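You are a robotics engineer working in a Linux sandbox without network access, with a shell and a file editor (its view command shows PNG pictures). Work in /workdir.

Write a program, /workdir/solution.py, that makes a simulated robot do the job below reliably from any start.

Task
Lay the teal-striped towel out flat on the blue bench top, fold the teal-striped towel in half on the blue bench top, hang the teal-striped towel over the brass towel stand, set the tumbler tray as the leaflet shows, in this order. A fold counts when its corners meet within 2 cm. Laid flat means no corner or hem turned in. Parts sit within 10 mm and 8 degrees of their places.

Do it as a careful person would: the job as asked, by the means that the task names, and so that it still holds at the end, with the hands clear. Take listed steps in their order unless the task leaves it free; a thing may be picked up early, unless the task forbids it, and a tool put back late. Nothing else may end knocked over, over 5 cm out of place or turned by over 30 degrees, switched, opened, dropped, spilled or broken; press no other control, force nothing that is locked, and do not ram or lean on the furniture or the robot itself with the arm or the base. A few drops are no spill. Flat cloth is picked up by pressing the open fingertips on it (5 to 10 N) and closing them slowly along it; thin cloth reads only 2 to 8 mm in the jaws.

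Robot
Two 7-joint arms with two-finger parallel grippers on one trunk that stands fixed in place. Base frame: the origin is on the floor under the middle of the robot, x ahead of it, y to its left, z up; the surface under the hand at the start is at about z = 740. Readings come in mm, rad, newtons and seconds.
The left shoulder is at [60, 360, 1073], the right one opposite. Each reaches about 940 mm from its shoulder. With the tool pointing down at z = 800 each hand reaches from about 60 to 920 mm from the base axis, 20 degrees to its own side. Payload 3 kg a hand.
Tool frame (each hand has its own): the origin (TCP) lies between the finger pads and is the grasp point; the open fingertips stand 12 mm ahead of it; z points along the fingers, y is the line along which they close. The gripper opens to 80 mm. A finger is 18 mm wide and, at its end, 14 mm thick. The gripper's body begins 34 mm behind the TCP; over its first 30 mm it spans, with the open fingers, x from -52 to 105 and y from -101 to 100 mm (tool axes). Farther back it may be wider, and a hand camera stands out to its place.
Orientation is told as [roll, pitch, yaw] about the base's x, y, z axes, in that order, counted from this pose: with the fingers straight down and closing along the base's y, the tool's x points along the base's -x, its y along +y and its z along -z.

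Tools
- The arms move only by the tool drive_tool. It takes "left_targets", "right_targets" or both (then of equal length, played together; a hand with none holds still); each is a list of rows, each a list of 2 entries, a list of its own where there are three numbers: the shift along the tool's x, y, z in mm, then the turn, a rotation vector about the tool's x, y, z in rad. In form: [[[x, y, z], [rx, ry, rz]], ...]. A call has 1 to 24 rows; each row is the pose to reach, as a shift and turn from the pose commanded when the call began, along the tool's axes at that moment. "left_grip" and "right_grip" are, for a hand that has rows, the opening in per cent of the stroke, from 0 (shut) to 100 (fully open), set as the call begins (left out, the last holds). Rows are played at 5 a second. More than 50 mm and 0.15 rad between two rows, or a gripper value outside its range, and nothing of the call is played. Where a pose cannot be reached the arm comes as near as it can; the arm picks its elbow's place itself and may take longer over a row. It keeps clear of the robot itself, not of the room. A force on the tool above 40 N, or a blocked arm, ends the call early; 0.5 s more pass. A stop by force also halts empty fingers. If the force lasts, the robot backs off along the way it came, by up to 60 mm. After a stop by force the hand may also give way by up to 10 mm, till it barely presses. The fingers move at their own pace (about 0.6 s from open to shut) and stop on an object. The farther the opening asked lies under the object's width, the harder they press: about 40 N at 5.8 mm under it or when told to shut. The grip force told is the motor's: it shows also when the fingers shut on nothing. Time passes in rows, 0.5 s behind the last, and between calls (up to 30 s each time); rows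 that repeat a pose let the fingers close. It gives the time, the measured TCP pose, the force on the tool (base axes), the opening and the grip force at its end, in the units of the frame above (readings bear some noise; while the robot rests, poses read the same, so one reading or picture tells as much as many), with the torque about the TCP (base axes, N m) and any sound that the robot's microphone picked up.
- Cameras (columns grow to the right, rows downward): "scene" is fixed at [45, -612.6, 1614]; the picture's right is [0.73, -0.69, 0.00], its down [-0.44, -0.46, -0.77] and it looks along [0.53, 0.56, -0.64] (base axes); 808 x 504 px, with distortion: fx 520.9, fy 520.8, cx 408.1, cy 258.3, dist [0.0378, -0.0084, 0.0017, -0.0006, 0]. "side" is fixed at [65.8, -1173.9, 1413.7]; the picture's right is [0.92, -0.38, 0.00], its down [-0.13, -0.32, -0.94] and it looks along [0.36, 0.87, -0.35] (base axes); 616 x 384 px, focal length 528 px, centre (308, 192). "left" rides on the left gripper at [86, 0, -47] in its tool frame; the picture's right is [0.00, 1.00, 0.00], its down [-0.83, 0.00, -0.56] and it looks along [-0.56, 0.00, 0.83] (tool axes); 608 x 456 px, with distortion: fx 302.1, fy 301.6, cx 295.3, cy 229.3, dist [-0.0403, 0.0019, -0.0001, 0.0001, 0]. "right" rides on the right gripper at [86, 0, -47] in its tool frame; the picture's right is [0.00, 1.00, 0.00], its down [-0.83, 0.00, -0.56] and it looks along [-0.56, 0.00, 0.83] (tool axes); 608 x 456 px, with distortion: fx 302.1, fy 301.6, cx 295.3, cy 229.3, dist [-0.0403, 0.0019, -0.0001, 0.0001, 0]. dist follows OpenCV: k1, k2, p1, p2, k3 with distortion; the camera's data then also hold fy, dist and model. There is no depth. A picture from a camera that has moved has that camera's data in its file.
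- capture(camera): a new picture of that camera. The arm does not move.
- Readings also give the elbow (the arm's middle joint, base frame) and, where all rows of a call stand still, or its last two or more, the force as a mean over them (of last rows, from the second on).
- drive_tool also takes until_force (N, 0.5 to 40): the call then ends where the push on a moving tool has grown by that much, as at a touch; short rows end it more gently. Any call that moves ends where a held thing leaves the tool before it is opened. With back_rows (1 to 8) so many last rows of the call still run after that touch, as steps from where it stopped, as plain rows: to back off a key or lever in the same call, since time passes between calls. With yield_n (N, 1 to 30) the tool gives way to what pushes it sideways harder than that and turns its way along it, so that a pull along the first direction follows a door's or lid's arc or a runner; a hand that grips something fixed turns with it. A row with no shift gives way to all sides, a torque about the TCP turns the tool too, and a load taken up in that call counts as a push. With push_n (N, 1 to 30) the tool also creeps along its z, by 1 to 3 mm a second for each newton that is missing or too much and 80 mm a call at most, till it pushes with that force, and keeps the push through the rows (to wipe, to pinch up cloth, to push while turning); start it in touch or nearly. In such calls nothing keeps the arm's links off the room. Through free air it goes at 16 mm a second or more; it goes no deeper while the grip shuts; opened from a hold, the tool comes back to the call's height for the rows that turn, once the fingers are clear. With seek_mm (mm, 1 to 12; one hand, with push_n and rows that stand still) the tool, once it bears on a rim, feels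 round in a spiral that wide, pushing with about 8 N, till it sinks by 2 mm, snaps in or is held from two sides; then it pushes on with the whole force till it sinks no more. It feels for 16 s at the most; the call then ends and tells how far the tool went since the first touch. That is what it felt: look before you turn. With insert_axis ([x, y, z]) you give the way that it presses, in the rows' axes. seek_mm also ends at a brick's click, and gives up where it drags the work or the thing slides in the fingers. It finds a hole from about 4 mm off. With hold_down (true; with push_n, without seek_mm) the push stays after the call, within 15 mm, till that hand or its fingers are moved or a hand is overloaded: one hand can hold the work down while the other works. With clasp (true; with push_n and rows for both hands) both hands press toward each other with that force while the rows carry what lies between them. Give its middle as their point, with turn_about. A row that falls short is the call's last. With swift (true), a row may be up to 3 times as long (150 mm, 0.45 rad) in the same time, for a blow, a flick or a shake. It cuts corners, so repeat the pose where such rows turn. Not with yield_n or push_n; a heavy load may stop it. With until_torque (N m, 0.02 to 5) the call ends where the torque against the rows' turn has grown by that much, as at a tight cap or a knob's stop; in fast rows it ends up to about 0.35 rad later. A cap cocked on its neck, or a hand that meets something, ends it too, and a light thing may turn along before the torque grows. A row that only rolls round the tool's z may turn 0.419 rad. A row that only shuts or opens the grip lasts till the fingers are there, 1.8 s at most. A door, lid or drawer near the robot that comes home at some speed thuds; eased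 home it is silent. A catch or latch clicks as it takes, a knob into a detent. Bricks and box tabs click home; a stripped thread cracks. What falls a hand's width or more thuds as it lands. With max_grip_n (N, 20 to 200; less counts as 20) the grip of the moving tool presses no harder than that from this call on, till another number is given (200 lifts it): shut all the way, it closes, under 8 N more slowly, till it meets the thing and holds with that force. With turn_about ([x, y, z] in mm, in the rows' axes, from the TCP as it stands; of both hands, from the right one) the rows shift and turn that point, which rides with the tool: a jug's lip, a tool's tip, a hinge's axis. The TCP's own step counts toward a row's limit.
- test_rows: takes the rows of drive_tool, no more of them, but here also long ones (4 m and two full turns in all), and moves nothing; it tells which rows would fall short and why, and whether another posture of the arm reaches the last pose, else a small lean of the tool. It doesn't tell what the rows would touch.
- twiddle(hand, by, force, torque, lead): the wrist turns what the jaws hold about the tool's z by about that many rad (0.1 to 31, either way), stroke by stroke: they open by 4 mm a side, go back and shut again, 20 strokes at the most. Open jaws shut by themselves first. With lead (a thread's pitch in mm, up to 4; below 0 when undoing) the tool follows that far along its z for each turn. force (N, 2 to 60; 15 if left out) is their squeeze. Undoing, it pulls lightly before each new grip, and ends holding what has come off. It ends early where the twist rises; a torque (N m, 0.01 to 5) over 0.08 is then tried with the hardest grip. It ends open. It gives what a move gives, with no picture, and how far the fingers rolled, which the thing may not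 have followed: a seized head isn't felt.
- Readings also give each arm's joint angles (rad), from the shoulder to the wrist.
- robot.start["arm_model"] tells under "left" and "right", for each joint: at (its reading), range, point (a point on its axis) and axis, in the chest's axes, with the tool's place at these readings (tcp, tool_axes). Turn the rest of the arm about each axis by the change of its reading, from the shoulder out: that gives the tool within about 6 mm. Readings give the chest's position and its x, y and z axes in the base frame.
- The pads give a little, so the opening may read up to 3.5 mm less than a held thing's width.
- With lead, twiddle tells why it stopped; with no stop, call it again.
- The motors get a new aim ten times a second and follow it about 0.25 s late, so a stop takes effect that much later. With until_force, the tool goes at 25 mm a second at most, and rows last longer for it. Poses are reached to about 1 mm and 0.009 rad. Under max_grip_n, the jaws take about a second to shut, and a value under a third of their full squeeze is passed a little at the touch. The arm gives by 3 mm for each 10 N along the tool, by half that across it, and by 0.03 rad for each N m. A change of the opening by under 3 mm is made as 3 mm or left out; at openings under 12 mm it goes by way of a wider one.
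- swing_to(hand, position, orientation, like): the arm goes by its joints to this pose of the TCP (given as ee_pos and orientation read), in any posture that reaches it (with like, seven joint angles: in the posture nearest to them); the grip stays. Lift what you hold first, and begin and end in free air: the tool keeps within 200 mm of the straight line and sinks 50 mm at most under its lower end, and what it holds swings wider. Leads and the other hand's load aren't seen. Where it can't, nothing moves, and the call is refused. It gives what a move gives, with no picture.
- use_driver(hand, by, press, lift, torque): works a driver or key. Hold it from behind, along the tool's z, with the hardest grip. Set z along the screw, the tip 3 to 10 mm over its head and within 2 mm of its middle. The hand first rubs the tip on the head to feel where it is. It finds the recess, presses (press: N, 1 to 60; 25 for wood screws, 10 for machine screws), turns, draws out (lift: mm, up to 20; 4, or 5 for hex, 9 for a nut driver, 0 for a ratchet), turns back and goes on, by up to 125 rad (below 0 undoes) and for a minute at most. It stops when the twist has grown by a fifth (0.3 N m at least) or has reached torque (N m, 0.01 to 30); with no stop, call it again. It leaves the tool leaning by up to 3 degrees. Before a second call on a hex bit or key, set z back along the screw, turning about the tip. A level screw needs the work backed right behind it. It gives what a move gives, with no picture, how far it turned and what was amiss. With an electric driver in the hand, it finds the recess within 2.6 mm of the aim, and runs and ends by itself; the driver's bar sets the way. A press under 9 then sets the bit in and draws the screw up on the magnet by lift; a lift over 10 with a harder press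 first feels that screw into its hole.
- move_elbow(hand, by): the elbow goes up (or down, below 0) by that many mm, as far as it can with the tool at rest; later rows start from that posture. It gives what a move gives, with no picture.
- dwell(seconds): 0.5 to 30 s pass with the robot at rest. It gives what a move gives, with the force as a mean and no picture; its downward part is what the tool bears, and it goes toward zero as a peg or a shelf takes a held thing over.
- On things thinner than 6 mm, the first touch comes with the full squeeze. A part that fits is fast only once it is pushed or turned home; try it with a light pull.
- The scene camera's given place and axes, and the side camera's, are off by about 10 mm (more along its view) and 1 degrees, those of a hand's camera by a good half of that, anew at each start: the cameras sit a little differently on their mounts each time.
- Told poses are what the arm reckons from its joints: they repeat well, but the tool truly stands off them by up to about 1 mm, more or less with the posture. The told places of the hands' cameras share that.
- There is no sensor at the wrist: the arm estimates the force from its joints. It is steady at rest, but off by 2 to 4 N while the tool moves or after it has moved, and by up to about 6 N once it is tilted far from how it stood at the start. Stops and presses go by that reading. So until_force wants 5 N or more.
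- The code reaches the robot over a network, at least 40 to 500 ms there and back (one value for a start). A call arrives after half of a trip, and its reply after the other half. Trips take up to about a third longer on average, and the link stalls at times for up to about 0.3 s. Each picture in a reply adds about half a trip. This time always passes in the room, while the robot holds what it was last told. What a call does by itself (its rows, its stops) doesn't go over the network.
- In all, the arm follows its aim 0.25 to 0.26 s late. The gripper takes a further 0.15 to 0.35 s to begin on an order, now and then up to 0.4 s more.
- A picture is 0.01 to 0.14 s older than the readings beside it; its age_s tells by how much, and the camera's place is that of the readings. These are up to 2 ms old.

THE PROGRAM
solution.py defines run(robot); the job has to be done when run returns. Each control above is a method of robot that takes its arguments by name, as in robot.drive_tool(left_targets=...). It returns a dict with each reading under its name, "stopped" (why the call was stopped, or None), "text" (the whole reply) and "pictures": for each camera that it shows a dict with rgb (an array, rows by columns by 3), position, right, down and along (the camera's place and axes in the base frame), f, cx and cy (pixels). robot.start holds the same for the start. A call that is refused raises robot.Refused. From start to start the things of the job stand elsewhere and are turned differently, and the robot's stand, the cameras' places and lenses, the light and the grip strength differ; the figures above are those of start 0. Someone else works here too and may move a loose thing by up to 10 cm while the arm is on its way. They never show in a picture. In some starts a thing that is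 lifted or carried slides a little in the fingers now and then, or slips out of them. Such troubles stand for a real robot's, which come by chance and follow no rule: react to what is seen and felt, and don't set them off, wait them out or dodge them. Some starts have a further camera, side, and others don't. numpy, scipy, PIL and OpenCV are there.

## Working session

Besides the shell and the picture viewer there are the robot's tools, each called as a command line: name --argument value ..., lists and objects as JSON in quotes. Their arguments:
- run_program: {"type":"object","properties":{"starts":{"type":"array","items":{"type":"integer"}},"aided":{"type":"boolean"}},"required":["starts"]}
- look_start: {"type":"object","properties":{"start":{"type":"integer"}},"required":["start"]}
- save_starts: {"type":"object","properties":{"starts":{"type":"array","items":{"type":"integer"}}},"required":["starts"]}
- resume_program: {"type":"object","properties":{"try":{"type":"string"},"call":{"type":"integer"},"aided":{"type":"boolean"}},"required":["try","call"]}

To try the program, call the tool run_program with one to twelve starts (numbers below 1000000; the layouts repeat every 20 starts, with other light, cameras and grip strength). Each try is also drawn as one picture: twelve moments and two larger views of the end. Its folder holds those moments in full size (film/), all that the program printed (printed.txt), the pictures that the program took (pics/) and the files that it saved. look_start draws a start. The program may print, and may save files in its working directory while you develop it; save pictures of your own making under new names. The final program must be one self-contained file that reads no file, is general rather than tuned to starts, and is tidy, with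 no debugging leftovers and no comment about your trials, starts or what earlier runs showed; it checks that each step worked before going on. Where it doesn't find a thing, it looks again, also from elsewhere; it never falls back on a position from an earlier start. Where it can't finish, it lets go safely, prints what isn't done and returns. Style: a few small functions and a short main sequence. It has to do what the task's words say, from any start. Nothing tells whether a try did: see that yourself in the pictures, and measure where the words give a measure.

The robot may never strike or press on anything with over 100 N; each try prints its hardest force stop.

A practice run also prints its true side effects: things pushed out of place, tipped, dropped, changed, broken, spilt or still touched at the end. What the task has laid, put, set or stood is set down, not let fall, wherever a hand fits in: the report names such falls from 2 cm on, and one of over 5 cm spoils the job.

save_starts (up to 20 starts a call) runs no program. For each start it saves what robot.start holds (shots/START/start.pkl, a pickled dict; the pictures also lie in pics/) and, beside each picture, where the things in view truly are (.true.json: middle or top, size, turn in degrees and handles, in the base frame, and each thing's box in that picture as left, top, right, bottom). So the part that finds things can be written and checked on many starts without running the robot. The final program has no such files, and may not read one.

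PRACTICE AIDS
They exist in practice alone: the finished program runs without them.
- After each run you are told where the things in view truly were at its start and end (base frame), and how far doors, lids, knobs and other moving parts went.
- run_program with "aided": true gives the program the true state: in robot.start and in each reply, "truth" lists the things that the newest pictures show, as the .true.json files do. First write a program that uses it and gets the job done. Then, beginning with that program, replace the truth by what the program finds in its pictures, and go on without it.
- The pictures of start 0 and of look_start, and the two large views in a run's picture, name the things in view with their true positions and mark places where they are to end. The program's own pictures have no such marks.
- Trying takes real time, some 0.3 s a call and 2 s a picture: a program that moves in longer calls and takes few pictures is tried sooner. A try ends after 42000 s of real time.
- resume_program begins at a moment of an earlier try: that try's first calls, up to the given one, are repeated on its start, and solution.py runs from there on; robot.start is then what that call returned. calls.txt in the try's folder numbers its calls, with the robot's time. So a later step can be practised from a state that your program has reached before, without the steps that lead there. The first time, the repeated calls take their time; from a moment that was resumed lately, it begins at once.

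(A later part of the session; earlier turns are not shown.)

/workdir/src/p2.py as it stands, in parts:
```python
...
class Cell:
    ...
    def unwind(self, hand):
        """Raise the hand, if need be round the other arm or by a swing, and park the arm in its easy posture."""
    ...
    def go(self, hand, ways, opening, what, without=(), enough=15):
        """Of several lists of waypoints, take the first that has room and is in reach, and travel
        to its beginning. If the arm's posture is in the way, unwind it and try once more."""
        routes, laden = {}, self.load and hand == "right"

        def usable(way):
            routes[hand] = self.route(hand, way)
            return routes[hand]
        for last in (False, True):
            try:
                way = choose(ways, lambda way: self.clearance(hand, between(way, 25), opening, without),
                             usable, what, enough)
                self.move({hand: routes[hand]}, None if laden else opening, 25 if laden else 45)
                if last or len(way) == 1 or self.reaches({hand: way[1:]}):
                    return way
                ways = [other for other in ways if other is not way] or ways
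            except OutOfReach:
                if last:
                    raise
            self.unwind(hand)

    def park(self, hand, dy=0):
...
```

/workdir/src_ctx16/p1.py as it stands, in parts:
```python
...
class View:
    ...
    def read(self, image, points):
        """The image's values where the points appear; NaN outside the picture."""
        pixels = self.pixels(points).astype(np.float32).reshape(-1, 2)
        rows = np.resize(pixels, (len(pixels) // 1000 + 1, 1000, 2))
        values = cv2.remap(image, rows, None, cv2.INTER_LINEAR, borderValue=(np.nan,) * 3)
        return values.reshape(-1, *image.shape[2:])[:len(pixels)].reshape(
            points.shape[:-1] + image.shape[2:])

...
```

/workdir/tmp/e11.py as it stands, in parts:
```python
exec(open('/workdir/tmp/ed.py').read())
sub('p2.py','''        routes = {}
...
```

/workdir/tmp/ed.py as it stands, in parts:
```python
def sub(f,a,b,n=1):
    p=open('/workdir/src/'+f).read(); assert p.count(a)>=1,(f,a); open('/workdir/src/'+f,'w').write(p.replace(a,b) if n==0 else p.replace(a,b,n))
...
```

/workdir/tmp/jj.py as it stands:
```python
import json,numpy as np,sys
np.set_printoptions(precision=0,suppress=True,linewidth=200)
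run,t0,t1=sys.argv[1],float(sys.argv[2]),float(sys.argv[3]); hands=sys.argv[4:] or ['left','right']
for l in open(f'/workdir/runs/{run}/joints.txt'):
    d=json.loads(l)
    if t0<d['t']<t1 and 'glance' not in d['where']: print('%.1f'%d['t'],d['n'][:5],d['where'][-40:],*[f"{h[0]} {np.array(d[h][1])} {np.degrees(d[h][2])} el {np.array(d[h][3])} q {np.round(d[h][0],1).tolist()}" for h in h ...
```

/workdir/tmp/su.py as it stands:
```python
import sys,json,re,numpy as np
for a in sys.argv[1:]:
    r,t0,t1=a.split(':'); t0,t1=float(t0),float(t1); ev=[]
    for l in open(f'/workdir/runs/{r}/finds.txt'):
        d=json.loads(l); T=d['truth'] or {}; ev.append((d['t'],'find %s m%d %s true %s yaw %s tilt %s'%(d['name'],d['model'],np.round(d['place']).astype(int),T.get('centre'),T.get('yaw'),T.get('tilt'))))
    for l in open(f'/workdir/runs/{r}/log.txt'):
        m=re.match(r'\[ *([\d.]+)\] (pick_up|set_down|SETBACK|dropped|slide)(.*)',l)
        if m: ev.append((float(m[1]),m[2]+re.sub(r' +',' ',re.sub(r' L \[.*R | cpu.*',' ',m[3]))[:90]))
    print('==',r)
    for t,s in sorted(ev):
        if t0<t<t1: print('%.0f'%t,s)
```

```bash
cd /workdir && python3 tmp/su.py 148_start1571:540:760 | cut -c1-150; awk '/dropped brown/{f=1} f' runs/148_start1571/log.txt | grep -v '^  File\|^    [a-z^~]* *[=(^]\|^$\|Traceback' | cut -c1-260 | head -60; python3 tmp/jj.py 148_start1571 565 602 right
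```

```text
== 148_start1571
545 pick_up brown [ 498. -357. 853. -0. 20. 30.] 50.5 
554 dropped brown
571 find brown m0 [ 460 -399   39] true [456.0, -403.0, 766.0] yaw 124.0 tilt 86
602 SETBACK an arm did not reach its pose glass_step>stand_up>hover_over>go>move
616 find brown m0 [ 459 -397   39] true [456.0, -403.0, 766.0] yaw 124.0 tilt 86
644 SETBACK an arm did not reach its pose glass_step>stand_up>hover_over>go>move
660 find brown m0 [ 459 -399   39] true [456.0, -403.0, 766.0] yaw 124.0 tilt 86
687 SETBACK an arm did not reach its pose glass_step>stand_up>hover_over>go>move
701 find brown m1 [ 452 -400   14] true [456.0, -403.0, 766.0] yaw 124.0 tilt 86
710 SETBACK the fingers missed the brown glass_step>pick_up
723 find brown m0 [ 454 -398   42] true [455.0, -400.0, 766.0] yaw 125.0 tilt 86
750 SETBACK an arm did not reach its pose glass_step>stand_up>hover_over>go>move
[553.8] dropped brown
    [561.1] posture driv right [ 240. -165. 1075.] [  0.  -1. -45.] off 309 [2.8, 1.5, -2.3, 2.8, 0.8, 1.8, 0.7]
    search tray or mat -> [ 304.1 -230.1   88. ] 0.72
    no reach: right hand would fall short: row 3, 4 (row 3: joint 2, 7 at its end (1 is at the shoulder); short by 21.0 mm and 0.838 rad; another posture of the arm reaches the last pose)
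    no reach: right hand would fall short: row 3, 4 (row 3: joint 2, 7 at its end (1 is at the shoulder); short by 21.0 mm and 0.838 rad; another posture of the arm reaches the last pose)
    no reach: right hand would fall short: row 3, 4 (row 3: joint 2, 7 at its end (1 is at the shoulder); short by 21.0 mm and 0.838 rad; another posture of the arm reaches the last pose)
    [563.1] posture driv right [ 226. -200. 1112.] [  0.  -1. -45.] off 302 [2.8, 1.5, -2.5, 2.7, 0.7, 1.8, 0.7]
    search brown -> [ 417.3 -382.4  130.3] 0.16
    search brown -> [ 395.6 -364.   161.5] 0.51
    search brown -> [ 388.  -355.7  161.5] 0.51
    [567.9] posture driv right [ 376. -433. 1031.] [ 0. -1. 75.] off 160 [2.2, 0.8, -2.5, 2.8, 0.5, 1.1, -2.0]
    search brown -> [ 470.  -390.8  225.9] 0.67
    search brown -> [ 457.1 -404.2   18.6] 0.80
    search brown -> [ 451.1 -410.2   10.8] 0.82
    [571.4] posture driv right [ 369. -410. 1056.] [ 0. -1. -0.] off 247 [2.0, 1.1, -2.3, 2.7, 0.7, 1.4, -0.8]
    search brown -> [ 460.  -398.8   39.2] 0.79
    search brown -> [ 416.8 -411.5  194.2] 0.60
    search brown -> [ 412.3 -411.2  191.8] 0.60
    [572.7] posture driv right [ 369. -410. 1080.] [ 0. -1. -0.] off 247 [2.0, 1.1, -2.4, 2.7, 0.7, 1.5, -0.8]
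    [582.1] posture driv right [ 448. -431. 1080.] [ -0.  29. 138.] off -161 [0.6, -0.8, -0.6, 2.7, -1.0, 1.0, -1.8]
    [586.6] ODD glass_step>stand_up>hover_over>go ["right hand out of reach, approached as far as the arm can: row 16 (row 16: the arm would meet the robot's body; short by 20.0 mm and 0.0 rad)"]
    [586.6] posture driv right [ 444. -413. 1021.] [   0.   52. -140.] off -276 [0.7, -1.3, -1.5, 2.9, -1.0, 0.4, -3.6]
    [587.8] posture driv right [ 444. -412. 1080.] [   0.   52. -141.] off -286 [0.7, -1.4, -1.3, 2.9, -1.0, 0.6, -3.5]
    [597.0] posture driv right [ 449. -431. 1080.] [  0.  29. 138.] off -161 [0.6, -0.8, -0.6, 2.7, -1.0, 1.0, -1.8]
    [601.8] ODD glass_step>stand_up>hover_over>go ["right hand out of reach, approached as far as the arm can: row 16 (row 16: the arm would meet the robot's body; short by 18.0 mm and 0.0 rad)"]
    [601.8] posture driv right [ 444. -412. 1018.] [   0.   52. -140.] off -276 [0.7, -1.2, -1.5, 2.9, -1.0, 0.4, -3.6]
[601.8] SETBACK an arm did not reach its pose glass_step>stand_up>hover_over>go>move
    if step(cell, *args):
       ~~~~^^^^^^^^^^^^^
    return stand_up(cell, colour)
           ~~~~~~~~~~^^^^^^^^^^^^^^^^^^^^^^^^^
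    return cell.go("right", ways, opening, "take the " + name, [name], 10)[-1], cell.look("right")
           ~~~~~~~^^^^^^^^^^^^^^^^^^^^^^^^^^^^^^^^^^^^^^^^^^^^^^^^^^^^^^^^
    self.move({hand: routes[hand]}, None if laden else opening, 25 if laden else 45)
    raise OutOfReach("an arm did not reach its pose")
<run_path>.OutOfReach: an arm did not reach its pose
[601.8] TRUTH [[344.0, 464.0, 743.0], [397.0, 384.0, 742.0], [346.0, 478.0, 782.0], [403.0, 302.0, 743.0]] 0.19 828.0
[601.8] TRUTH [[344.0, 464.0, 743.0], [397.0, 384.0, 742.0], [346.0, 478.0, 782.0], [403.0, 302.0, 743.0]] 0.19 828.0
[601.8] TRUTH [[344.0, 464.0, 743.0], [397.0, 384.0, 742.0], [346.0, 478.0, 782.0], [403.0, 302.0, 743.0]] 0.19 828.0
    search tray or mat -> [ 303.6 -228.6   88. ] 0.71
    search brown -> [ 459.2 -396.8   38.7] 0.81
    search brown -> [ 437.8 -436.6  248.8] 0.63
    search brown -> [ 438.2 -440.3  256. ] 0.62
    [623.4] posture driv right [ 448. -430. 1079.] [  0.  29. 138.] off -159 [0.6, -0.8, -0.6, 2.7, -1.0, 1.0, -1.8]
    [628.5] ODD glass_step>stand_up>hover_over>go ["right hand out of reach, approached as far as the arm can: row 16 (row 16: the arm would meet the robot's body; short by 19.0 mm and 0.0 rad)"]
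    [628.5] posture driv right [ 443. -409. 1019.] [  -0.   52. -141.] off -270 [0.7, -1.2, -1.4, 2.9, -1.0, 0.4, -3.7]
    [629.6] posture driv right [ 443. -410. 1080.] [  -0.   52. -141.] off -280 [0.7, -1.4, -1.3, 2.9, -0.9, 0.6, -3.5]
    [638.9] posture driv right [ 449. -430. 1080.] [ -0.  30. 137.] off -158 [0.6, -0.8, -0.6, 2.8, -1.0, 1.0, -1.8]
    [643.9] ODD glass_step>stand_up>hover_over>go ["right hand out of reach, approached as far as the arm can: row 16 (row 16: the arm would meet the robot's body; short by 19.0 mm and 0.0 rad)"]
    [643.9] posture driv right [ 443. -409. 1019.] [   0.   52. -141.] off -270 [0.7, -1.2, -1.4, 2.9, -1.0, 0.4, -3.6]
[643.9] SETBACK an arm did not reach its pose glass_step>stand_up>hover_over>go>move
    if step(cell, *args):
       ~~~~^^^^^^^^^^^^^
    return stand_up(cell, colour)
           ~~~~~~~~~~^^^^^^^^^^^^^^^^^^^^^^^^^
    return cell.go("right", ways, opening, "take the " + name, [name], 10)[-1], cell.look("right")
           ~~~~~~~^^^^^^^^^^^^^^^^^^^^^^^^^^^^^^^^^^^^^^^^^^^^^^^^^^^^^^^^
    self.move({hand: routes[hand]}, None if laden else opening, 25 if laden else 45)
    raise OutOfReach("an arm did not reach its pose")
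<run_path>.OutOfReach: an arm did not reach its pose
572.7 drive glass_step>stand_up>unwind r [ 369. -410. 1080.] [ 0. -1. -0.] el [  -1. -100. 1261.] q [2.0, 1.1, -2.4, 2.7, 0.7, 1.5, -0.8] 
577.7 swing glass_step>stand_up>unwind>swing r [ 420. -450. 1120.] [-0. -0. 32.] el [ -59. -445. 1365.] q [0.3, -0.7, -0.5, 2.5, -0.3, 1.3, -0.5] 
582.1 drive glass_step>stand_up>hover_over>go r [ 448. -431. 1080.] [ -0.  29. 138.] el [ -70. -500. 1338.] q [0.6, -0.8, -0.6, 2.7, -1.0, 1.0, -1.8] 
586.6 drive glass_step>stand_up>hover_over>go r [ 444. -413. 1021.] [   0.   52. -140.] el [-113. -615. 1180.] q [0.7, -1.3, -1.5, 2.9, -1.0, 0.4, -3.6] right hand out of reach, approached as far as the arm can: row 16 (row 16: the arm would meet the robot's body; short by 20.0 mm and 0.0 rad)
587.8 drive glass_step>stand_up>hover_over>go>unwind r [ 444. -412. 1080.] [   0.   52. -141.] el [-121. -624. 1138.] q [0.7, -1.4, -1.3, 2.9, -1.0, 0.6, -3.5] 
592.7 swing step>stand_up>hover_over>go>unwind>swing r [ 420. -450. 1120.] [-0.  0. 32.] el [ -59. -441. 1366.] q [0.3, -0.7, -0.5, 2.5, -0.3, 1.3, -0.5] 
597.0 drive glass_step>stand_up>hover_over>go r [ 449. -431. 1080.] [  0.  29. 138.] el [ -69. -500. 1338.] q [0.6, -0.8, -0.6, 2.7, -1.0, 1.0, -1.8] 
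601.8 drive glass_step>stand_up>hover_over>go r [ 444. -412. 1018.] [   0.   52. -140.] el [-112. -615. 1184.] q [0.7, -1.2, -1.5, 2.9, -1.0, 0.4, -3.6] right hand out of reach, approached as far as the arm can: row 16 (row 16: the arm would meet the robot's body; short by 18.0 mm and 0.0 rad)
```

```bash
cd /workdir && python3 tmp/su.py 148_start1573:130:940 148_start1569:130:720 148_start1572:160:720 148_start1576:490:800 | cut -c1-120 | grep -v 'find' 
```

```text
== 148_start1573
133 pick_up green [ 647. -302. 853. -0. 15. 30.] 50.6 
143 dropped green
178 pick_up green [ 599. -293. 828. -0. 45. 205.] 58.0 
189 set_down [506. -36. 769. -0. 45. 105.] 58.0 
242 pick_up green [520. -81. 915. 0. -24. 106.] 50.6 
251 set_down [506. -34. 803. 0. 70. 135.] 50.6 
276 pick_up green [507. -37. 854. -0. 15. 30.] 50.8 
288 dropped green
319 pick_up green [ 668. -328. 853. -0. 15. 45.] 51.1 
328 dropped green
358 SETBACK there is no room to take the green glass_step>stand_up>hover_over>go>choose
375 SETBACK there is no room to take the green glass_step>hover_over>go>choose
391 SETBACK there is no room to take the green glass_step>hover_over>go>choose
409 SETBACK there is no room to take the green glass_step>stand_up>hover_over>go>choose
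428 SETBACK there is no room to take the green glass_step>stand_up>hover_over>go>choose
449 pick_up brown [ 691. -408. 853. 0. 15. 30.] 50.6 
459 dropped brown
496 pick_up brown [ 682. -377. 826. 0. 15. -103.] 53.1 
510 set_down [506. -34. 767. 0. 15. 75.] 53.1 
541 pick_up brown [506. -53. 915. -0. -24. 73.] 51.1 
550 set_down [506. -36. 799. 1. 70. 106.] 51.1 
574 pick_up brown [504. -38. 852. -0. 15. 30.] 50.6 
586 dropped brown
628 pick_up brown [ 601. -429. 915. 0. 52. 226.] 50.4 
641 set_down [506. -33. 804. 0. -42. 105.] 50.4 
664 pick_up brown [505. -35. 853. -0. 15. 30.] 50.6 
676 dropped brown
711 pick_up brown [ 654. -380. 826. 0. -0. 66.] 52.7 
722 set_down [506. -36. 767. 0. -0. 105.] 52.7 
755 pick_up brown [497. -17. 915. -0. 52. 106.] 51.1 
764 set_down [506. -35. 804. -0. -42. 135.] 51.1 
789 pick_up brown [505. -38. 853. 0. 15. 30.] 50.8 
797 set_down [ 442. -334. 815. 0. 15. 30.] 50.8 
836 pick_up green [ 788. -355. 824. 0. 30. -55.] 47.8 
850 set_down [506. -37. 763. 0. 30. 105.] 47.8 
887 pick_up green [510. -60. 914. 0. 52. 105.] 51.8 
896 set_down [506. -36. 797. 0. -42. 135.] 51.8 
921 pick_up green [504. -37. 853. 0. 15. 30.] 50.6 
928 set_down [ 496. -258. 814. 0. 15. 30.] 50.6 
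== 148_start1569
132 pick_up green [ 435. -309. 853. 0. 16. 30.] 50.2 
142 dropped green
177 pick_up green [ 464. -290. 915. 0. -24. 196.] 49.9 
187 set_down [356. -33. 808. 0. 70. 105.] 49.9 
210 pick_up green [354. -37. 852. -0. 16. 30.] 50.9 
221 dropped green
255 pick_up green [ 465. -296. 915. 0. -24. 182.] 49.7 
265 set_down [356. -33. 804. -1. 70. 104.] 49.7 
288 pick_up green [355. -36. 854. 0. 16. 30.] 50.2 
299 dropped green
326 pick_up green [ 444. -308. 852. 0. 16. 30.] 50.8 
332 set_down [ 307. -246. 815. -0. 16. 30.] 50.8 
369 pick_up brown [ 631. -362. 854. 0. 24. 30.] 51.2 
379 dropped brown
416 pick_up brown [ 622. -372. 826. -0. 0. 58.] 53.8 
427 set_down [356. -34. 765. 0. -0. 105.] 53.8 
458 pick_up brown [365. -56. 914. 0. -24. 99.] 50.2 
467 set_down [356. -32. 805. -1. 70. 134.] 50.2 
490 pick_up brown [355. -34. 853. -0. 25. 30.] 51.1 
504 dropped brown
552 pick_up brown [ 567. -473. 915. 0. 52. -98.] 51.2 
572 set_down [356. -34. 802. 0. -42. 105.] 51.2 
594 pick_up brown [354. -35. 853. -0. 24. 30.] 51.1 
607 dropped brown
648 pick_up brown [ 505. -380. 916. -0. -24. 8.] 50.6 
659 set_down [356. -34. 802. -1. 70. 104.] 50.6 
683 pick_up brown [355. -35. 853. 0. 25. 30.] 51.1 
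692 set_down [ 296. -341. 815. -0. 24. -30.] 51.1 
== 148_start1572
164 dropped green
197 pick_up green [ 495. -279. 826. -0. 0. 191.] 55.2 
206 set_down [456. 2. 765. 0. 0. 105.] 55.2 
218 SETBACK the green glass has been moved glass_step
248 pick_up green [452. 20. 916. 0. 52. 102.] 52.1 
257 set_down [456. 4. 792. 0. -42. 75.] 52.1 
292 pick_up green [458. 8. 853. -0. 15. 30.] 50.7 
303 dropped green
454 pick_up brown [ 684. -384. 852. -0. 15. 75.] 49.7 
464 dropped brown
491 pick_up brown [ 615. -348. 853. 0. 15. 30.] 49.9 
506 dropped brown
536 pick_up brown [ 681. -383. 853. -0. 15. 30.] 50.7 
549 dropped brown
584 pick_up brown [ 644. -364. 828. 0. 45. -54.] 56.9 
595 set_down [456. 2. 768. -0. 45. 105.] 56.9 
632 pick_up brown [460. -16. 826. 0. -0. -75.] 54.0 
642 set_down [456. 3. 767. 0. 0. 75.] 54.0 
671 pick_up brown [475. 25. 915. 0. 52. 75.] 50.4 
679 set_down [456. 2. 805. -0. -42. 105.] 50.4 
704 pick_up brown [456. 3. 852. -0. 15. 30.] 50.3 
714 set_down [ 400. -304. 816. 0. 15. 30.] 50.3 
== 148_start1576
493 dropped brown
532 pick_up brown [ 548. -392. 915. 0. 52. 50.] 50.9 
542 set_down [ 406. -106. 804. 0. -42. 105.] 50.9 
568 pick_up brown [ 405. -106. 853. -0. 15. 30.] 50.9 
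581 dropped brown
630 pick_up brown [ 579. -393. 916. 0. -24. 222.] 49.6 
645 set_down [ 406. -106. 805. -1. 70. 104.] 49.6 
674 pick_up brown [ 404. -106. 854. -0. 15. 30.] 50.0 
687 dropped brown
725 pick_up brown [ 521. -457. 915. 0. -24. 44.] 50.5 
737 set_down [ 406. -106. 803. -0. 70. 105.] 50.5 
764 pick_up brown [ 403. -106. 853. 0. 15. 30.] 50.7 
776 set_down [ 367. -411. 815. 0. 15. 30.] 50.7 
```

```bash
cd /workdir && python3 - <<'E'
exec(open('/workdir/tmp/ed.py').read())
sub('p2.py','''        routes, laden = {}, self.load and hand == "right"
''','''        way, routes, laden = None, {}, self.load and hand == "right"
''')
sub('p2.py','''                    return way
                ways = [other for other in ways if other is not way] or ways
            except OutOfReach:
                if last:
                    raise
            self.unwind(hand)
''','''                    return way
            except OutOfReach:
                if last:
                    raise
            ways = [other for other in ways if other is not way] or ways
            self.unwind(hand)
''')
sub('p2.py','''If the arm's posture is in the way, unwind it and try once more."""''','''If the arm's posture is in the way, unwind it and try another."""''')
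E
grep -n "\.go(" src/p[2-7].py; sed -n 1,100p src/p3.py
```

```text
src/p2.py:224:        self.go(hand, [[shifted(PARKED[hand], dy=dy)]], 80, "park")
src/p3.py:89:    cell.go("left", ways, 0, "look at the towel")
src/p3.py:99:    cell.go(hand, ways, 0, "look at the towel")
src/p4.py:110:        way = cell.go(hand, ways, grasp.opening, "pinch the towel", enough=12)
src/p4.py:129:    way = cell.go(hand, ways, opening, "slide it", over, 10)
src/p6.py:15:    cell.go("right", ways, 80, "look at the bench", enough=25)
src/p6.py:42:    return cell.go("right", ways, opening, "take the " + name, [name], 10)[-1], cell.look("right")
src/p6.py:61:    pose = cell.go("right", ways, opening, "set the %s down" % name, ["tray"], 10)[-1]


# ------------------------------------------------------------------ the survey

def stand_shape():
    feet = [ring(26, BENCH + 5) + [x, 0, 0] for x in (-RAIL_LENGTH / 2, RAIL_LENGTH / 2)]
    return np.concatenate([stand_points(24) + offset for offset in 9 * np.r_[np.eye(3), -np.eye(3)]] + feet)


def leaflet_shape(half_width):
    across, up = lattice(np.linspace(-half_width, half_width, 30), np.linspace(0, LEAFLET_HEIGHT, 18)).T
    return np.column_stack([up * LEAFLET_SLOPE, across, BENCH + up])


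def rack_shape(slots):
    return np.concatenate([outline(40, 36, BENCH + 40), mat_arcs(slots, MAT_RADIUS)])


def tray_shape():
    return lattice(np.linspace(-100, 100, 14), np.linspace(-53, 53, 8), [BENCH + 9])


Thing = namedtuple("Thing", "model yaws shape")
THINGS = {"stand": Thing(stand_model(), range(-15, 16, 3), stand_shape()),
          "tray": Thing(tray_model(), range(0, 180, 10), tray_shape()),
          "rack": Thing(rack_model(SLOTS), range(-90, 90, 10), rack_shape(SLOTS)),
          "green": Thing(glass_model("green"), (0,), glass_points()),
          "brown": Thing(glass_model("brown"), (0,), glass_points())}

SURVEY = [{"left": [viewpoint([520, 150], 560)], "right": [viewpoint([570, -300], 560)]},
          {"left": [viewpoint([600, 330], 520, 35, 25)], "right": [viewpoint([600, -380], 500, -35, 25)]},
          {"left": [viewpoint([620, 40], 480, -60, 32)], "right": [viewpoint([620, -200], 480, 60, 32)]}]


def bench_spots(cell):
    """Spots of the bench that are not behind the leaflet."""
    spots = lattice(np.arange(cell.front, cell.front + 520, 4), np.arange(-720, 620, 4))
    leaflet = cell.places["leaflet"]
    depth, across = ((spots - leaflet[:2]) @ unit(leaflet[2] + turn) for turn in (0, 90))
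    return spots[(depth < 0) | (abs(across) > 220)]


def survey(cell):
    """Look over the bench, calibrate the hand cameras on it and find every thing but the towel."""
    shots = []
    aside = 40 * min(cell.setbacks, 1) * unit(100 * cell.setbacks)
    for paths in [None] + SURVEY:
        if paths:
            cell.move({hand: shifted(paths[hand], *aside) for hand in HANDS}, 80, hold=1)
        shots += [(hand, cell.picture(hand), cell.pose(hand)) for hand in HANDS]
    cell.mounts, points = calibrate([shot[:2] for shot in shots])
    cell.tints = {hand: bench_tint([View(picture) for _, picture, _ in shots[i::2]])
                  for i, hand in enumerate(HANDS)}
    views = [View(picture, cell.mounts[hand]).classify(cell.tints[hand], pose, 80)
             for hand, picture, pose in shots]
    cell.front = find_front(views[2:4])
    leaflet, half_width = find_leaflet(points, cell.front)
    cell.shapes["leaflet"] = leaflet_shape(half_width)
    cell.note("leaflet", leaflet)
    for name, thing in THINGS.items():
        match = search(views, thing.model, bench_spots(cell), thing.yaws)[0]
        if match.score < 0.3:
            raise Setback("the %s was not found" % name)
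        cell.note(name, match.place)
    cell.towel = free_middle(cell)
    return True


def free_middle(cell):
    """The middle of the free part of the bench, beside the stand."""
    return np.array([max(cell.front + 130, 380), cell.places["stand"][1] - 310, 0])


def recheck(cell, view):
    """Follow up loose things that a view shows to have been moved."""
    for name in ("tray", "rack", "green", "brown"):
        thing, place = THINGS[name], cell.places[name]
        if score([view], thing.model.cues, place) < 0.3:
            match = search([view], thing.model, around(place, 120, 4), thing.yaws)[0]
            if match.score > 0.55:
                cell.note(name, match.place)


def overview(cell, xy, distance=470):
    """The left camera's view of a spot from above, with the right arm and the fingers out of its way."""
    cell.park("right")
    ways = [[viewpoint(xy, distance - less, yaw, tilt, 10)]
            for less in (0, 60) for yaw in (0, -30) for tilt in np.roll((15, 22, 8), cell.setbacks)]
    cell.go("left", ways, 0, "look at the towel")
    cell.relax("left")
    view = cell.look("left")
    recheck(cell, view)
    return view


def peek(cell, hand, xy):
    """A hand camera's close view of a spot, from that hand's side."""
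    ways = [[viewpoint(xy, distance, -SIDE[hand] * yaw, 24)] for distance in (300, 380) for yaw in (75, 45, 105, 15)]
    cell.go(hand, ways, 0, "look at the towel")
    return cell.look(hand)
```

```bash
cd /workdir && sed -n 1,300p src/p4.py
```

```text
# ------------------------------------------------------------ handling cloth

# A place of the towel to pinch: how it looks, the hand's yaw against the place's, the fingers'
# opening before the pinch, how far the hand moves along the place's x while they shut, and the
# least thickness that they must then hold.
Grasp = namedtuple("Grasp", "model place turn opening drag least", defaults=(36, 0, 2))
# One hand's way as it trails the towel toward its own side: y, height and the hand's pitch.
TRAIL = [(-130, 570, -45), (130, 320, -15), (160, 100, 0)]
SKIM = 1.8                                 # fingertips would jar on the bare bench, and stay this far over it


def both(place, along, z, gap, left=(0, 0), right=(0, 0)):
    """Poses of both hands, `gap` apart across a place's x, cameras outward, with (roll, pitch)."""
    spots = put([[along, gap / 2, z], [along, -gap / 2, z]], place)
    return np.array([[*spots[0], *left, place[2] - 90], [*spots[1], *right, place[2] + 90]])


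def split(waypoints, names=HANDS):
    return dict(zip(names, np.swapaxes(waypoints, 0, 1)))


def held(cell):
    """The place midway between the hands, and the gap between them."""
    left, right = cell.poses()[:, :2]
    return np.array([*(left + right) / 2, wrap(bearing(left - right) - 90)]), np.linalg.norm(left - right)


def path_room(cell, waypoints, opening=20):
    paths = split(between(waypoints, 30))
    return min(cell.clearance(hand, paths[hand], opening, ["tray", "gripper"]) for hand in HANDS)


def carry(cell, waypoints, step=30, least=1, **options):
    """Move both hands, which must still hold the towel afterwards."""
    touched = cell.move(split(waypoints), step=step, **options)
    if min(map(cell.width, HANDS)) < least:
        raise Setback("the towel slipped out of the fingers")
    return touched


def approach(hand, place, turn=0, pitch=0):
    """The hand's way down to cloth that lies at a place, ending just over it."""
    height = CLOTH + 9 * abs(np.sin(np.radians(pitch)))
    tips = hand_pose(place, height, wrap(place[2] + turn, MID_YAW[hand]), pitch)
    return np.array([backed_off(tips, distance) for distance in (112, 50, 17)])


def tip_height(pose, opening):
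    """How far the lower fingertip is above the bench."""
    return pose[2] - abs(axes_of(pose)[2]) @ [9, opening / 2 + 14, 12] - BENCH


def press(cell, hand, shifts, opening, force, **options):
    """Move the fingertips by these shifts, pressed straight down unless the bench is bare under
    them. One jolt, as they meet something hard, is let pass."""
    pose = cell.pose(hand)
    path = {hand: [shifted(pose, *shift) for shift in shifts]}
    if tip_height(pose, cell.width(hand)) > SKIM + 1:
        options.update(push_n=force, insert_axis=(-axes_of(pose)[2]).tolist())
    with suppress(Setback):
        return cell.move(path, opening, **options)
    cell.move(path, opening, **options)


def touch_down(cell, hand, way, opening, force):
    """Follow an approach, slowly at its end, until the fingertips press on what lies there."""
    lowest = shifted(way[2], dz=SKIM - tip_height(way[2], opening))
    cell.move({hand: way[1:2]})
    cell.move({hand: [way[2], lowest]}, step=3, until_force=10)
    DEBUG(cell, "touch %.1f" % tip_height(cell.pose(hand), cell.width(hand)), cell.pose(hand)[3:5])
    press(cell, hand, [(0, 0)], opening, force, hold=1)


def relocate(view, grasp, span, least=0.5):
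    place, fit = locate([view], grasp.model, grasp.place, span, 24)
    if fit < least:
        raise Setback("the towel is not where it was seen")
    return grasp._replace(place=place)


def inward(view, place):
    """The direction from a place at the towel's edge to its bulk."""
    circle = ring(40, CLOTH)
    return unit(bearing(shown([view], "cloth", circle + [*place[:2], 0]) @ circle))


def close_on(cell, hand, way, grasp, force):
    """Go down to the cloth and shut the fingers along it; tells whether they hold it."""
    drag = grasp.drag * unit(grasp.place[2])
    touch_down(cell, hand, way, grasp.opening, force)
    press(cell, hand, [drag], 0, force, step=6, hold=3, max_grip_n=200)
    if cell.width(hand) > grasp.least:
        cell.pinching.add(hand)
        return True
    DEBUG(cell, "missed", hand, cell.pose(hand), grasp.place, cell.width(hand))
    if cell.width(hand) > 1:               # too little: spread out again what was gathered
        press(cell, hand, [-drag], grasp.opening, 7, step=6, hold=2)
    cell.move({hand: [backed_off(cell.pose(hand), 40)]}, grasp.opening)
    return False


def pinch(cell, hand, grasp, pitches=(0, 10, 20, 30), twists=(0, 20, -20)):
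    """Pinch the cloth after a close look at it. A leaning hand takes it farther from its edge;
    so does one that has missed, which also presses harder."""
    misses = 0
    for _ in range(6):
        ways = [approach(hand, grasp.place, grasp.turn + twist, pitch) for twist in twists for pitch in pitches]
        way = cell.go(hand, ways, grasp.opening, "pinch the towel", enough=12)
        view = cell.look(hand)
        expected, grasp = grasp.place, relocate(view, grasp, 30)
        dx, dy, turn = grasp.place - expected
        if np.hypot(dx, dy) < 12 and abs(turn) < 15:
            way = shifted(way, *((3 * misses + 7 * ramp(way[0, 4], 10, 30)) * inward(view, grasp.place)))
            if close_on(cell, hand, way + [dx, dy, 0, 0, 0, turn], grasp, 12 if misses else 10):
                return
            misses += 1
    raise Setback("the fingers did not catch the towel")


def slide(cell, hand, strokes, opening, force=7, step=12, turns=(0, -25, 25, -65, 65, -105, 105), over=()):
    """Press the fingertips on something flat and draw them along the first stroke that has room."""
    def way(stroke, turn, pitch):
        downs = [approach(hand, [*spot, MID_YAW[hand]], turn, pitch) for spot in stroke]
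        return np.array([*downs[0], *(down[-1] for down in downs[1:]), downs[-1][0]])

    ways = [way(stroke, turn, pitch) for stroke in strokes for turn in turns for pitch in (0, 15, 30, 42)]
    way = cell.go(hand, ways, opening, "slide it", over, 10)
    touch_down(cell, hand, way, opening, force)
    press(cell, hand, (way[3:-1] - way[2])[:, :2], opening, force, step=step)
    cell.move({hand: way[-1:]})


def pinch_loose(cell, hand, grasp):
    """Pinch cloth that lies loosely, along either thread; if the hand has no room, draw the cloth clear."""
    for _ in range(3):
        with suppress(OutOfReach):
            return pinch(cell, hand, grasp, twists=(0, 90, -90, 20, -20, 70, -70))
        shift = 50 * unit(bearing(free_middle(cell) + [40, 0, 0] - grasp.place))
        spots = put([[along, 0, 0] for along in range(0, 126, 25)], grasp.place)[:, :2]
        slide(cell, hand, [(spot, spot + shift) for spot in spots], 0)
        grasp = grasp._replace(place=grasp.place + [*shift, 0])
    raise Setback("there is no room to pinch the towel")


def release(cell, outward, names=HANDS):
    """Let go of corners so that they fall outward, and rise."""
    away = shifted(cell.poses(names), *(22 * outward))
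    cell.pinching -= set(names)
    with suppress(OutOfReach):
        cell.move(split([away], names), 44, step=5)
        cell.move(split([shifted(away, dz=35)], names))


def trail(cell, hand):
    """Let the towel hang from one hand and lay it across the bench, its lowest corner first."""
    side, cell.towel = SIDE[hand], free_middle(cell)
    cell.park(OTHER[hand], cell.towel[1])
    way = [hand_pose(cell.towel[:2] + [0, side * y], BENCH + z, -90 * side, pitch) for y, z, pitch in TRAIL]
    if cell.pose(hand)[2] < BENCH + 90:
        cell.move({hand: [backed_off(cell.pose(hand), 90)]})
    cell.move({hand: cell.route(hand, way) or way[:1]}, step=30, hold=4)
    cell.move({hand: way[1:]}, step=20)


def put_down(cell, names):
    """Lower the cloth in these hands to the bench and let go of it."""
    poses = cell.poses(names)
    poses[:, 2] = CLOTH + 28
    cell.move(split([poses], names), step=5, until_force=8)
    release(cell, -unit(0), names)


def lay_down(cell):
    """After a setback: lay what the hands still hold of the towel on the free part of the bench."""
    names = [hand for hand in HANDS if hand in cell.pinching and cell.width(hand) > 1]
    if not names:
        return
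    heights = cell.poses(names)[:, 2] - BENCH
    if heights.max() > 120 and len(names) == 1:
        trail(cell, names[0])
    elif heights.max() > 120:
        cell.towel, gap = free_middle(cell), min(held(cell)[1], 300)
        with suppress(OutOfReach):
            cell.move(split([shifted(cell.poses(), dz=max(400 - heights.min(), 0))]), step=25)
        cell.move(split([both(cell.towel, 120, BENCH + 400, gap), both(cell.towel, -30, BENCH + 100, gap)]), step=25)
    put_down(cell, names)


# ------------------------------------------------------------ laying it flat

# The towel's own frame has x across it and y along it. Its corners by their signs:
CORNERS = NEAR_LEFT, NEAR_RIGHT, FAR_LEFT, FAR_RIGHT = (-1, 1), (-1, -1), (1, 1), (1, -1)
HALF_TOWEL = np.array([TOWEL_WIDTH, TOWEL_LENGTH]) / 2
HEM_GAP, EDGE_GAP = 2 * (HALF_TOWEL - INSET)  # between the corners' pinch points
BLUNT = 12                                 # a corner that lacks more of its tip is turned in
# The hands' way as they lay the towel down toward the robot: x in its frame, z and their lean back.
LAY = [(185, 1030, 20), (145, 1002, 20), (20, 885, 10), (-75, 800, 0), (-103, 772, 0)]
# The opened fingers' shifts after that, which brush the edge flat: in x, inward and in z.
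SWEEP = [(-25, 4, -8), (-52, 7, -10), (-28, 7, 35)]


def side_of(corner):
    return -corner[0] * corner[1]


def find_corner(view, make_model, corner, middle, span=240):
    """The best match for one corner of a towel that lies round a spot, if possible with its hem aside."""
    guess = np.array([*(middle[:2] + [0, 100 * corner[1]]), -90 * corner[1] - 12])
    for turn in (32, 80):
        match = locate([view], make_model(side_of(corner)), guess, span, turn)
        if match.score > 0.6:
            break
    return match


def slack(spots):
    """For each corner and each other one, the shift away from it that a flat towel calls for."""
    flat = np.array(CORNERS) * (HALF_TOWEL - INSET)
    spans = spots[:, None] - spots
    lengths = np.linalg.norm(spans, axis=2)
    short = np.maximum(np.linalg.norm(flat[:, None] - flat, axis=2) - lengths, 0)
    return spans * (short / np.maximum(lengths, 1))[..., None]


def bluntness(view, place, side):
    """How much is missing from the tip of a corner that ought to be square."""
    ticks = np.arange(-18, 60, 1.5)
    points = put(patch(side, ticks, ticks), place)
    mask = (shown([view], "cloth", points) > 0.5).reshape(len(ticks), -1)
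    parts = cv2.connectedComponents(cv2.morphologyEx(mask.astype(np.uint8), cv2.MORPH_CLOSE, None))[1].ravel()
    cloth = points[parts == np.bincount(parts, mask.ravel()).argmax(), :2]
    u, v = (cloth @ -unit(place[2] + turn + np.arange(-20, 21, 4)) for turn in (0, 90 * side))
    return (u.max(0) + v.max(0) - (u + v).max(0)).min()


def bench_room(cell, places, without=()):
    """How far the flat towel, at each place, keeps from the things on the bench and from its edge."""
    points = cell.obstacles(without)
    offsets = points[None, points[:, 2] < BENCH + 45, :2] - places[:, None, :2]
    local = np.stack([(offsets * unit(places[:, 2] + turn).T[:, None]).sum(-1) for turn in (0, 90)], -1)
    to_edge = put(outline(*HALF_TOWEL, 0, 2), places)[..., 0].min(1) - cell.front
    return np.minimum(box_distance(local, -HALF_TOWEL, HALF_TOWEL).min(1), to_edge)


def lay_path(cell, place, gap=434):
    """The left hand leans away from the rail, the right one from its own shoulder, as far as needed."""
    left, right = both(place, LAY[-1][0], 0, gap)[:, :2]
    left_pitch = np.interp(cell.places["stand"][1] - left[1], [75, 92, 112, 132], [45, 35, 20, 0])
    right_pitch = np.interp(apart(right, SHOULDER["right"]), [250, 320], [30, 0])
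    return [both(place, along, z, gap, (lean, left_pitch), (-lean, right_pitch)) for along, z, lean in LAY]


def sweep_path(poses):
    left, right = poses
    return [np.array([shifted(left, dx, -dy, dz), shifted(right, dx, dy, dz)]) for dx, dy, dz in SWEEP]


def plan_flat(cell, lift):
    """The place to lay the towel, between the stand and the other things. After a lift by its
    diagonal, the end next to the stand must leave room for a hand."""
    def path(place):
        poses = lay_path(cell, place)
        away = [shifted(poses[-1], -22, 0, dz) for dz in (0, 35)]
        return poses + (sweep_path(poses[-1]) if lift == "edge" else away)
    beside = cell.places["stand"][1] - TOWEL_LENGTH / 2
    places = lattice(cell.front + np.arange(170, 275, 10), beside - np.arange(50, 150, 5), [0])
    cramp = np.linalg.norm(places[:, :2] - [130, 220] - SHOULDER["right"][:2], axis=1)
    merit = (0.5 * np.minimum(bench_room(cell, places), 25) + np.minimum(bench_room(cell, places, ["tray"]), 15)
             + 0.2 * np.minimum(cramp, 290) - 0.05 * places[:, 0] - 0.05 * abs(places[:, 1] - beside + 90)
             - (lift == "diagonal") * 5 * np.maximum(places[:, 1] - beside + 85, 0))
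    return choose(places[np.argsort(-merit)], lambda place: path_room(cell, path(place)),
                  lambda place: cell.reaches(split(path(place))), "lay the towel out", enough=8)


def bare_right_corner(cell, spot):
    """The grasp at the towel's right corner, which is drawn out if pleats lie on it."""
    for tries_left in (2, 1, 0):
        view = peek(cell, "right", spot)
        place, fit = find_corner(view, tip_model, NEAR_RIGHT, spot[:2] + [0, 140], 160)
        if fit < 0.5:
            raise Setback("the towel's second corner does not show")
        tip = put(patch(-1, [18], [1]), place)[0, :2]
        spot = np.maximum(tip + 45 * unit(place[2] + 90), [cell.front + 12, -np.inf])
        if not tries_left or score([view], [stripe_cue(-1, (20, 28, 36, 44))], place) > 0.25:
            return Grasp(tip_model(-1), place, 0)
        slide(cell, "right", [(tip, spot)], 0, turns=place[2] - MID_YAW["right"] + np.array([-90, -65, 90, 0]))


def take_near_edge(cell, view, middle):
    """Pinch the left corner and draw it aside, out of the right hand's way; pinch the right corner."""
    left, right = (find_corner(view, tip_model, corner, middle) for corner in (NEAR_LEFT, NEAR_RIGHT))
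    if left.score < 0.5:
        raise Setback("no corner of the towel shows")
    pinch_loose(cell, "left", Grasp(tip_model(1), left.place, 0))
    y = cell.places["stand"][1] - 145
    distinct = right.score > 0.6 and apart(right.place, left.place) > 60
    other = right.place if distinct else np.array([cell.front + 100, y - 300])
    x = max(left.place[0], 340, other[0] + np.sqrt(max(250 ** 2 - (y - other[1]) ** 2, 0)))
```

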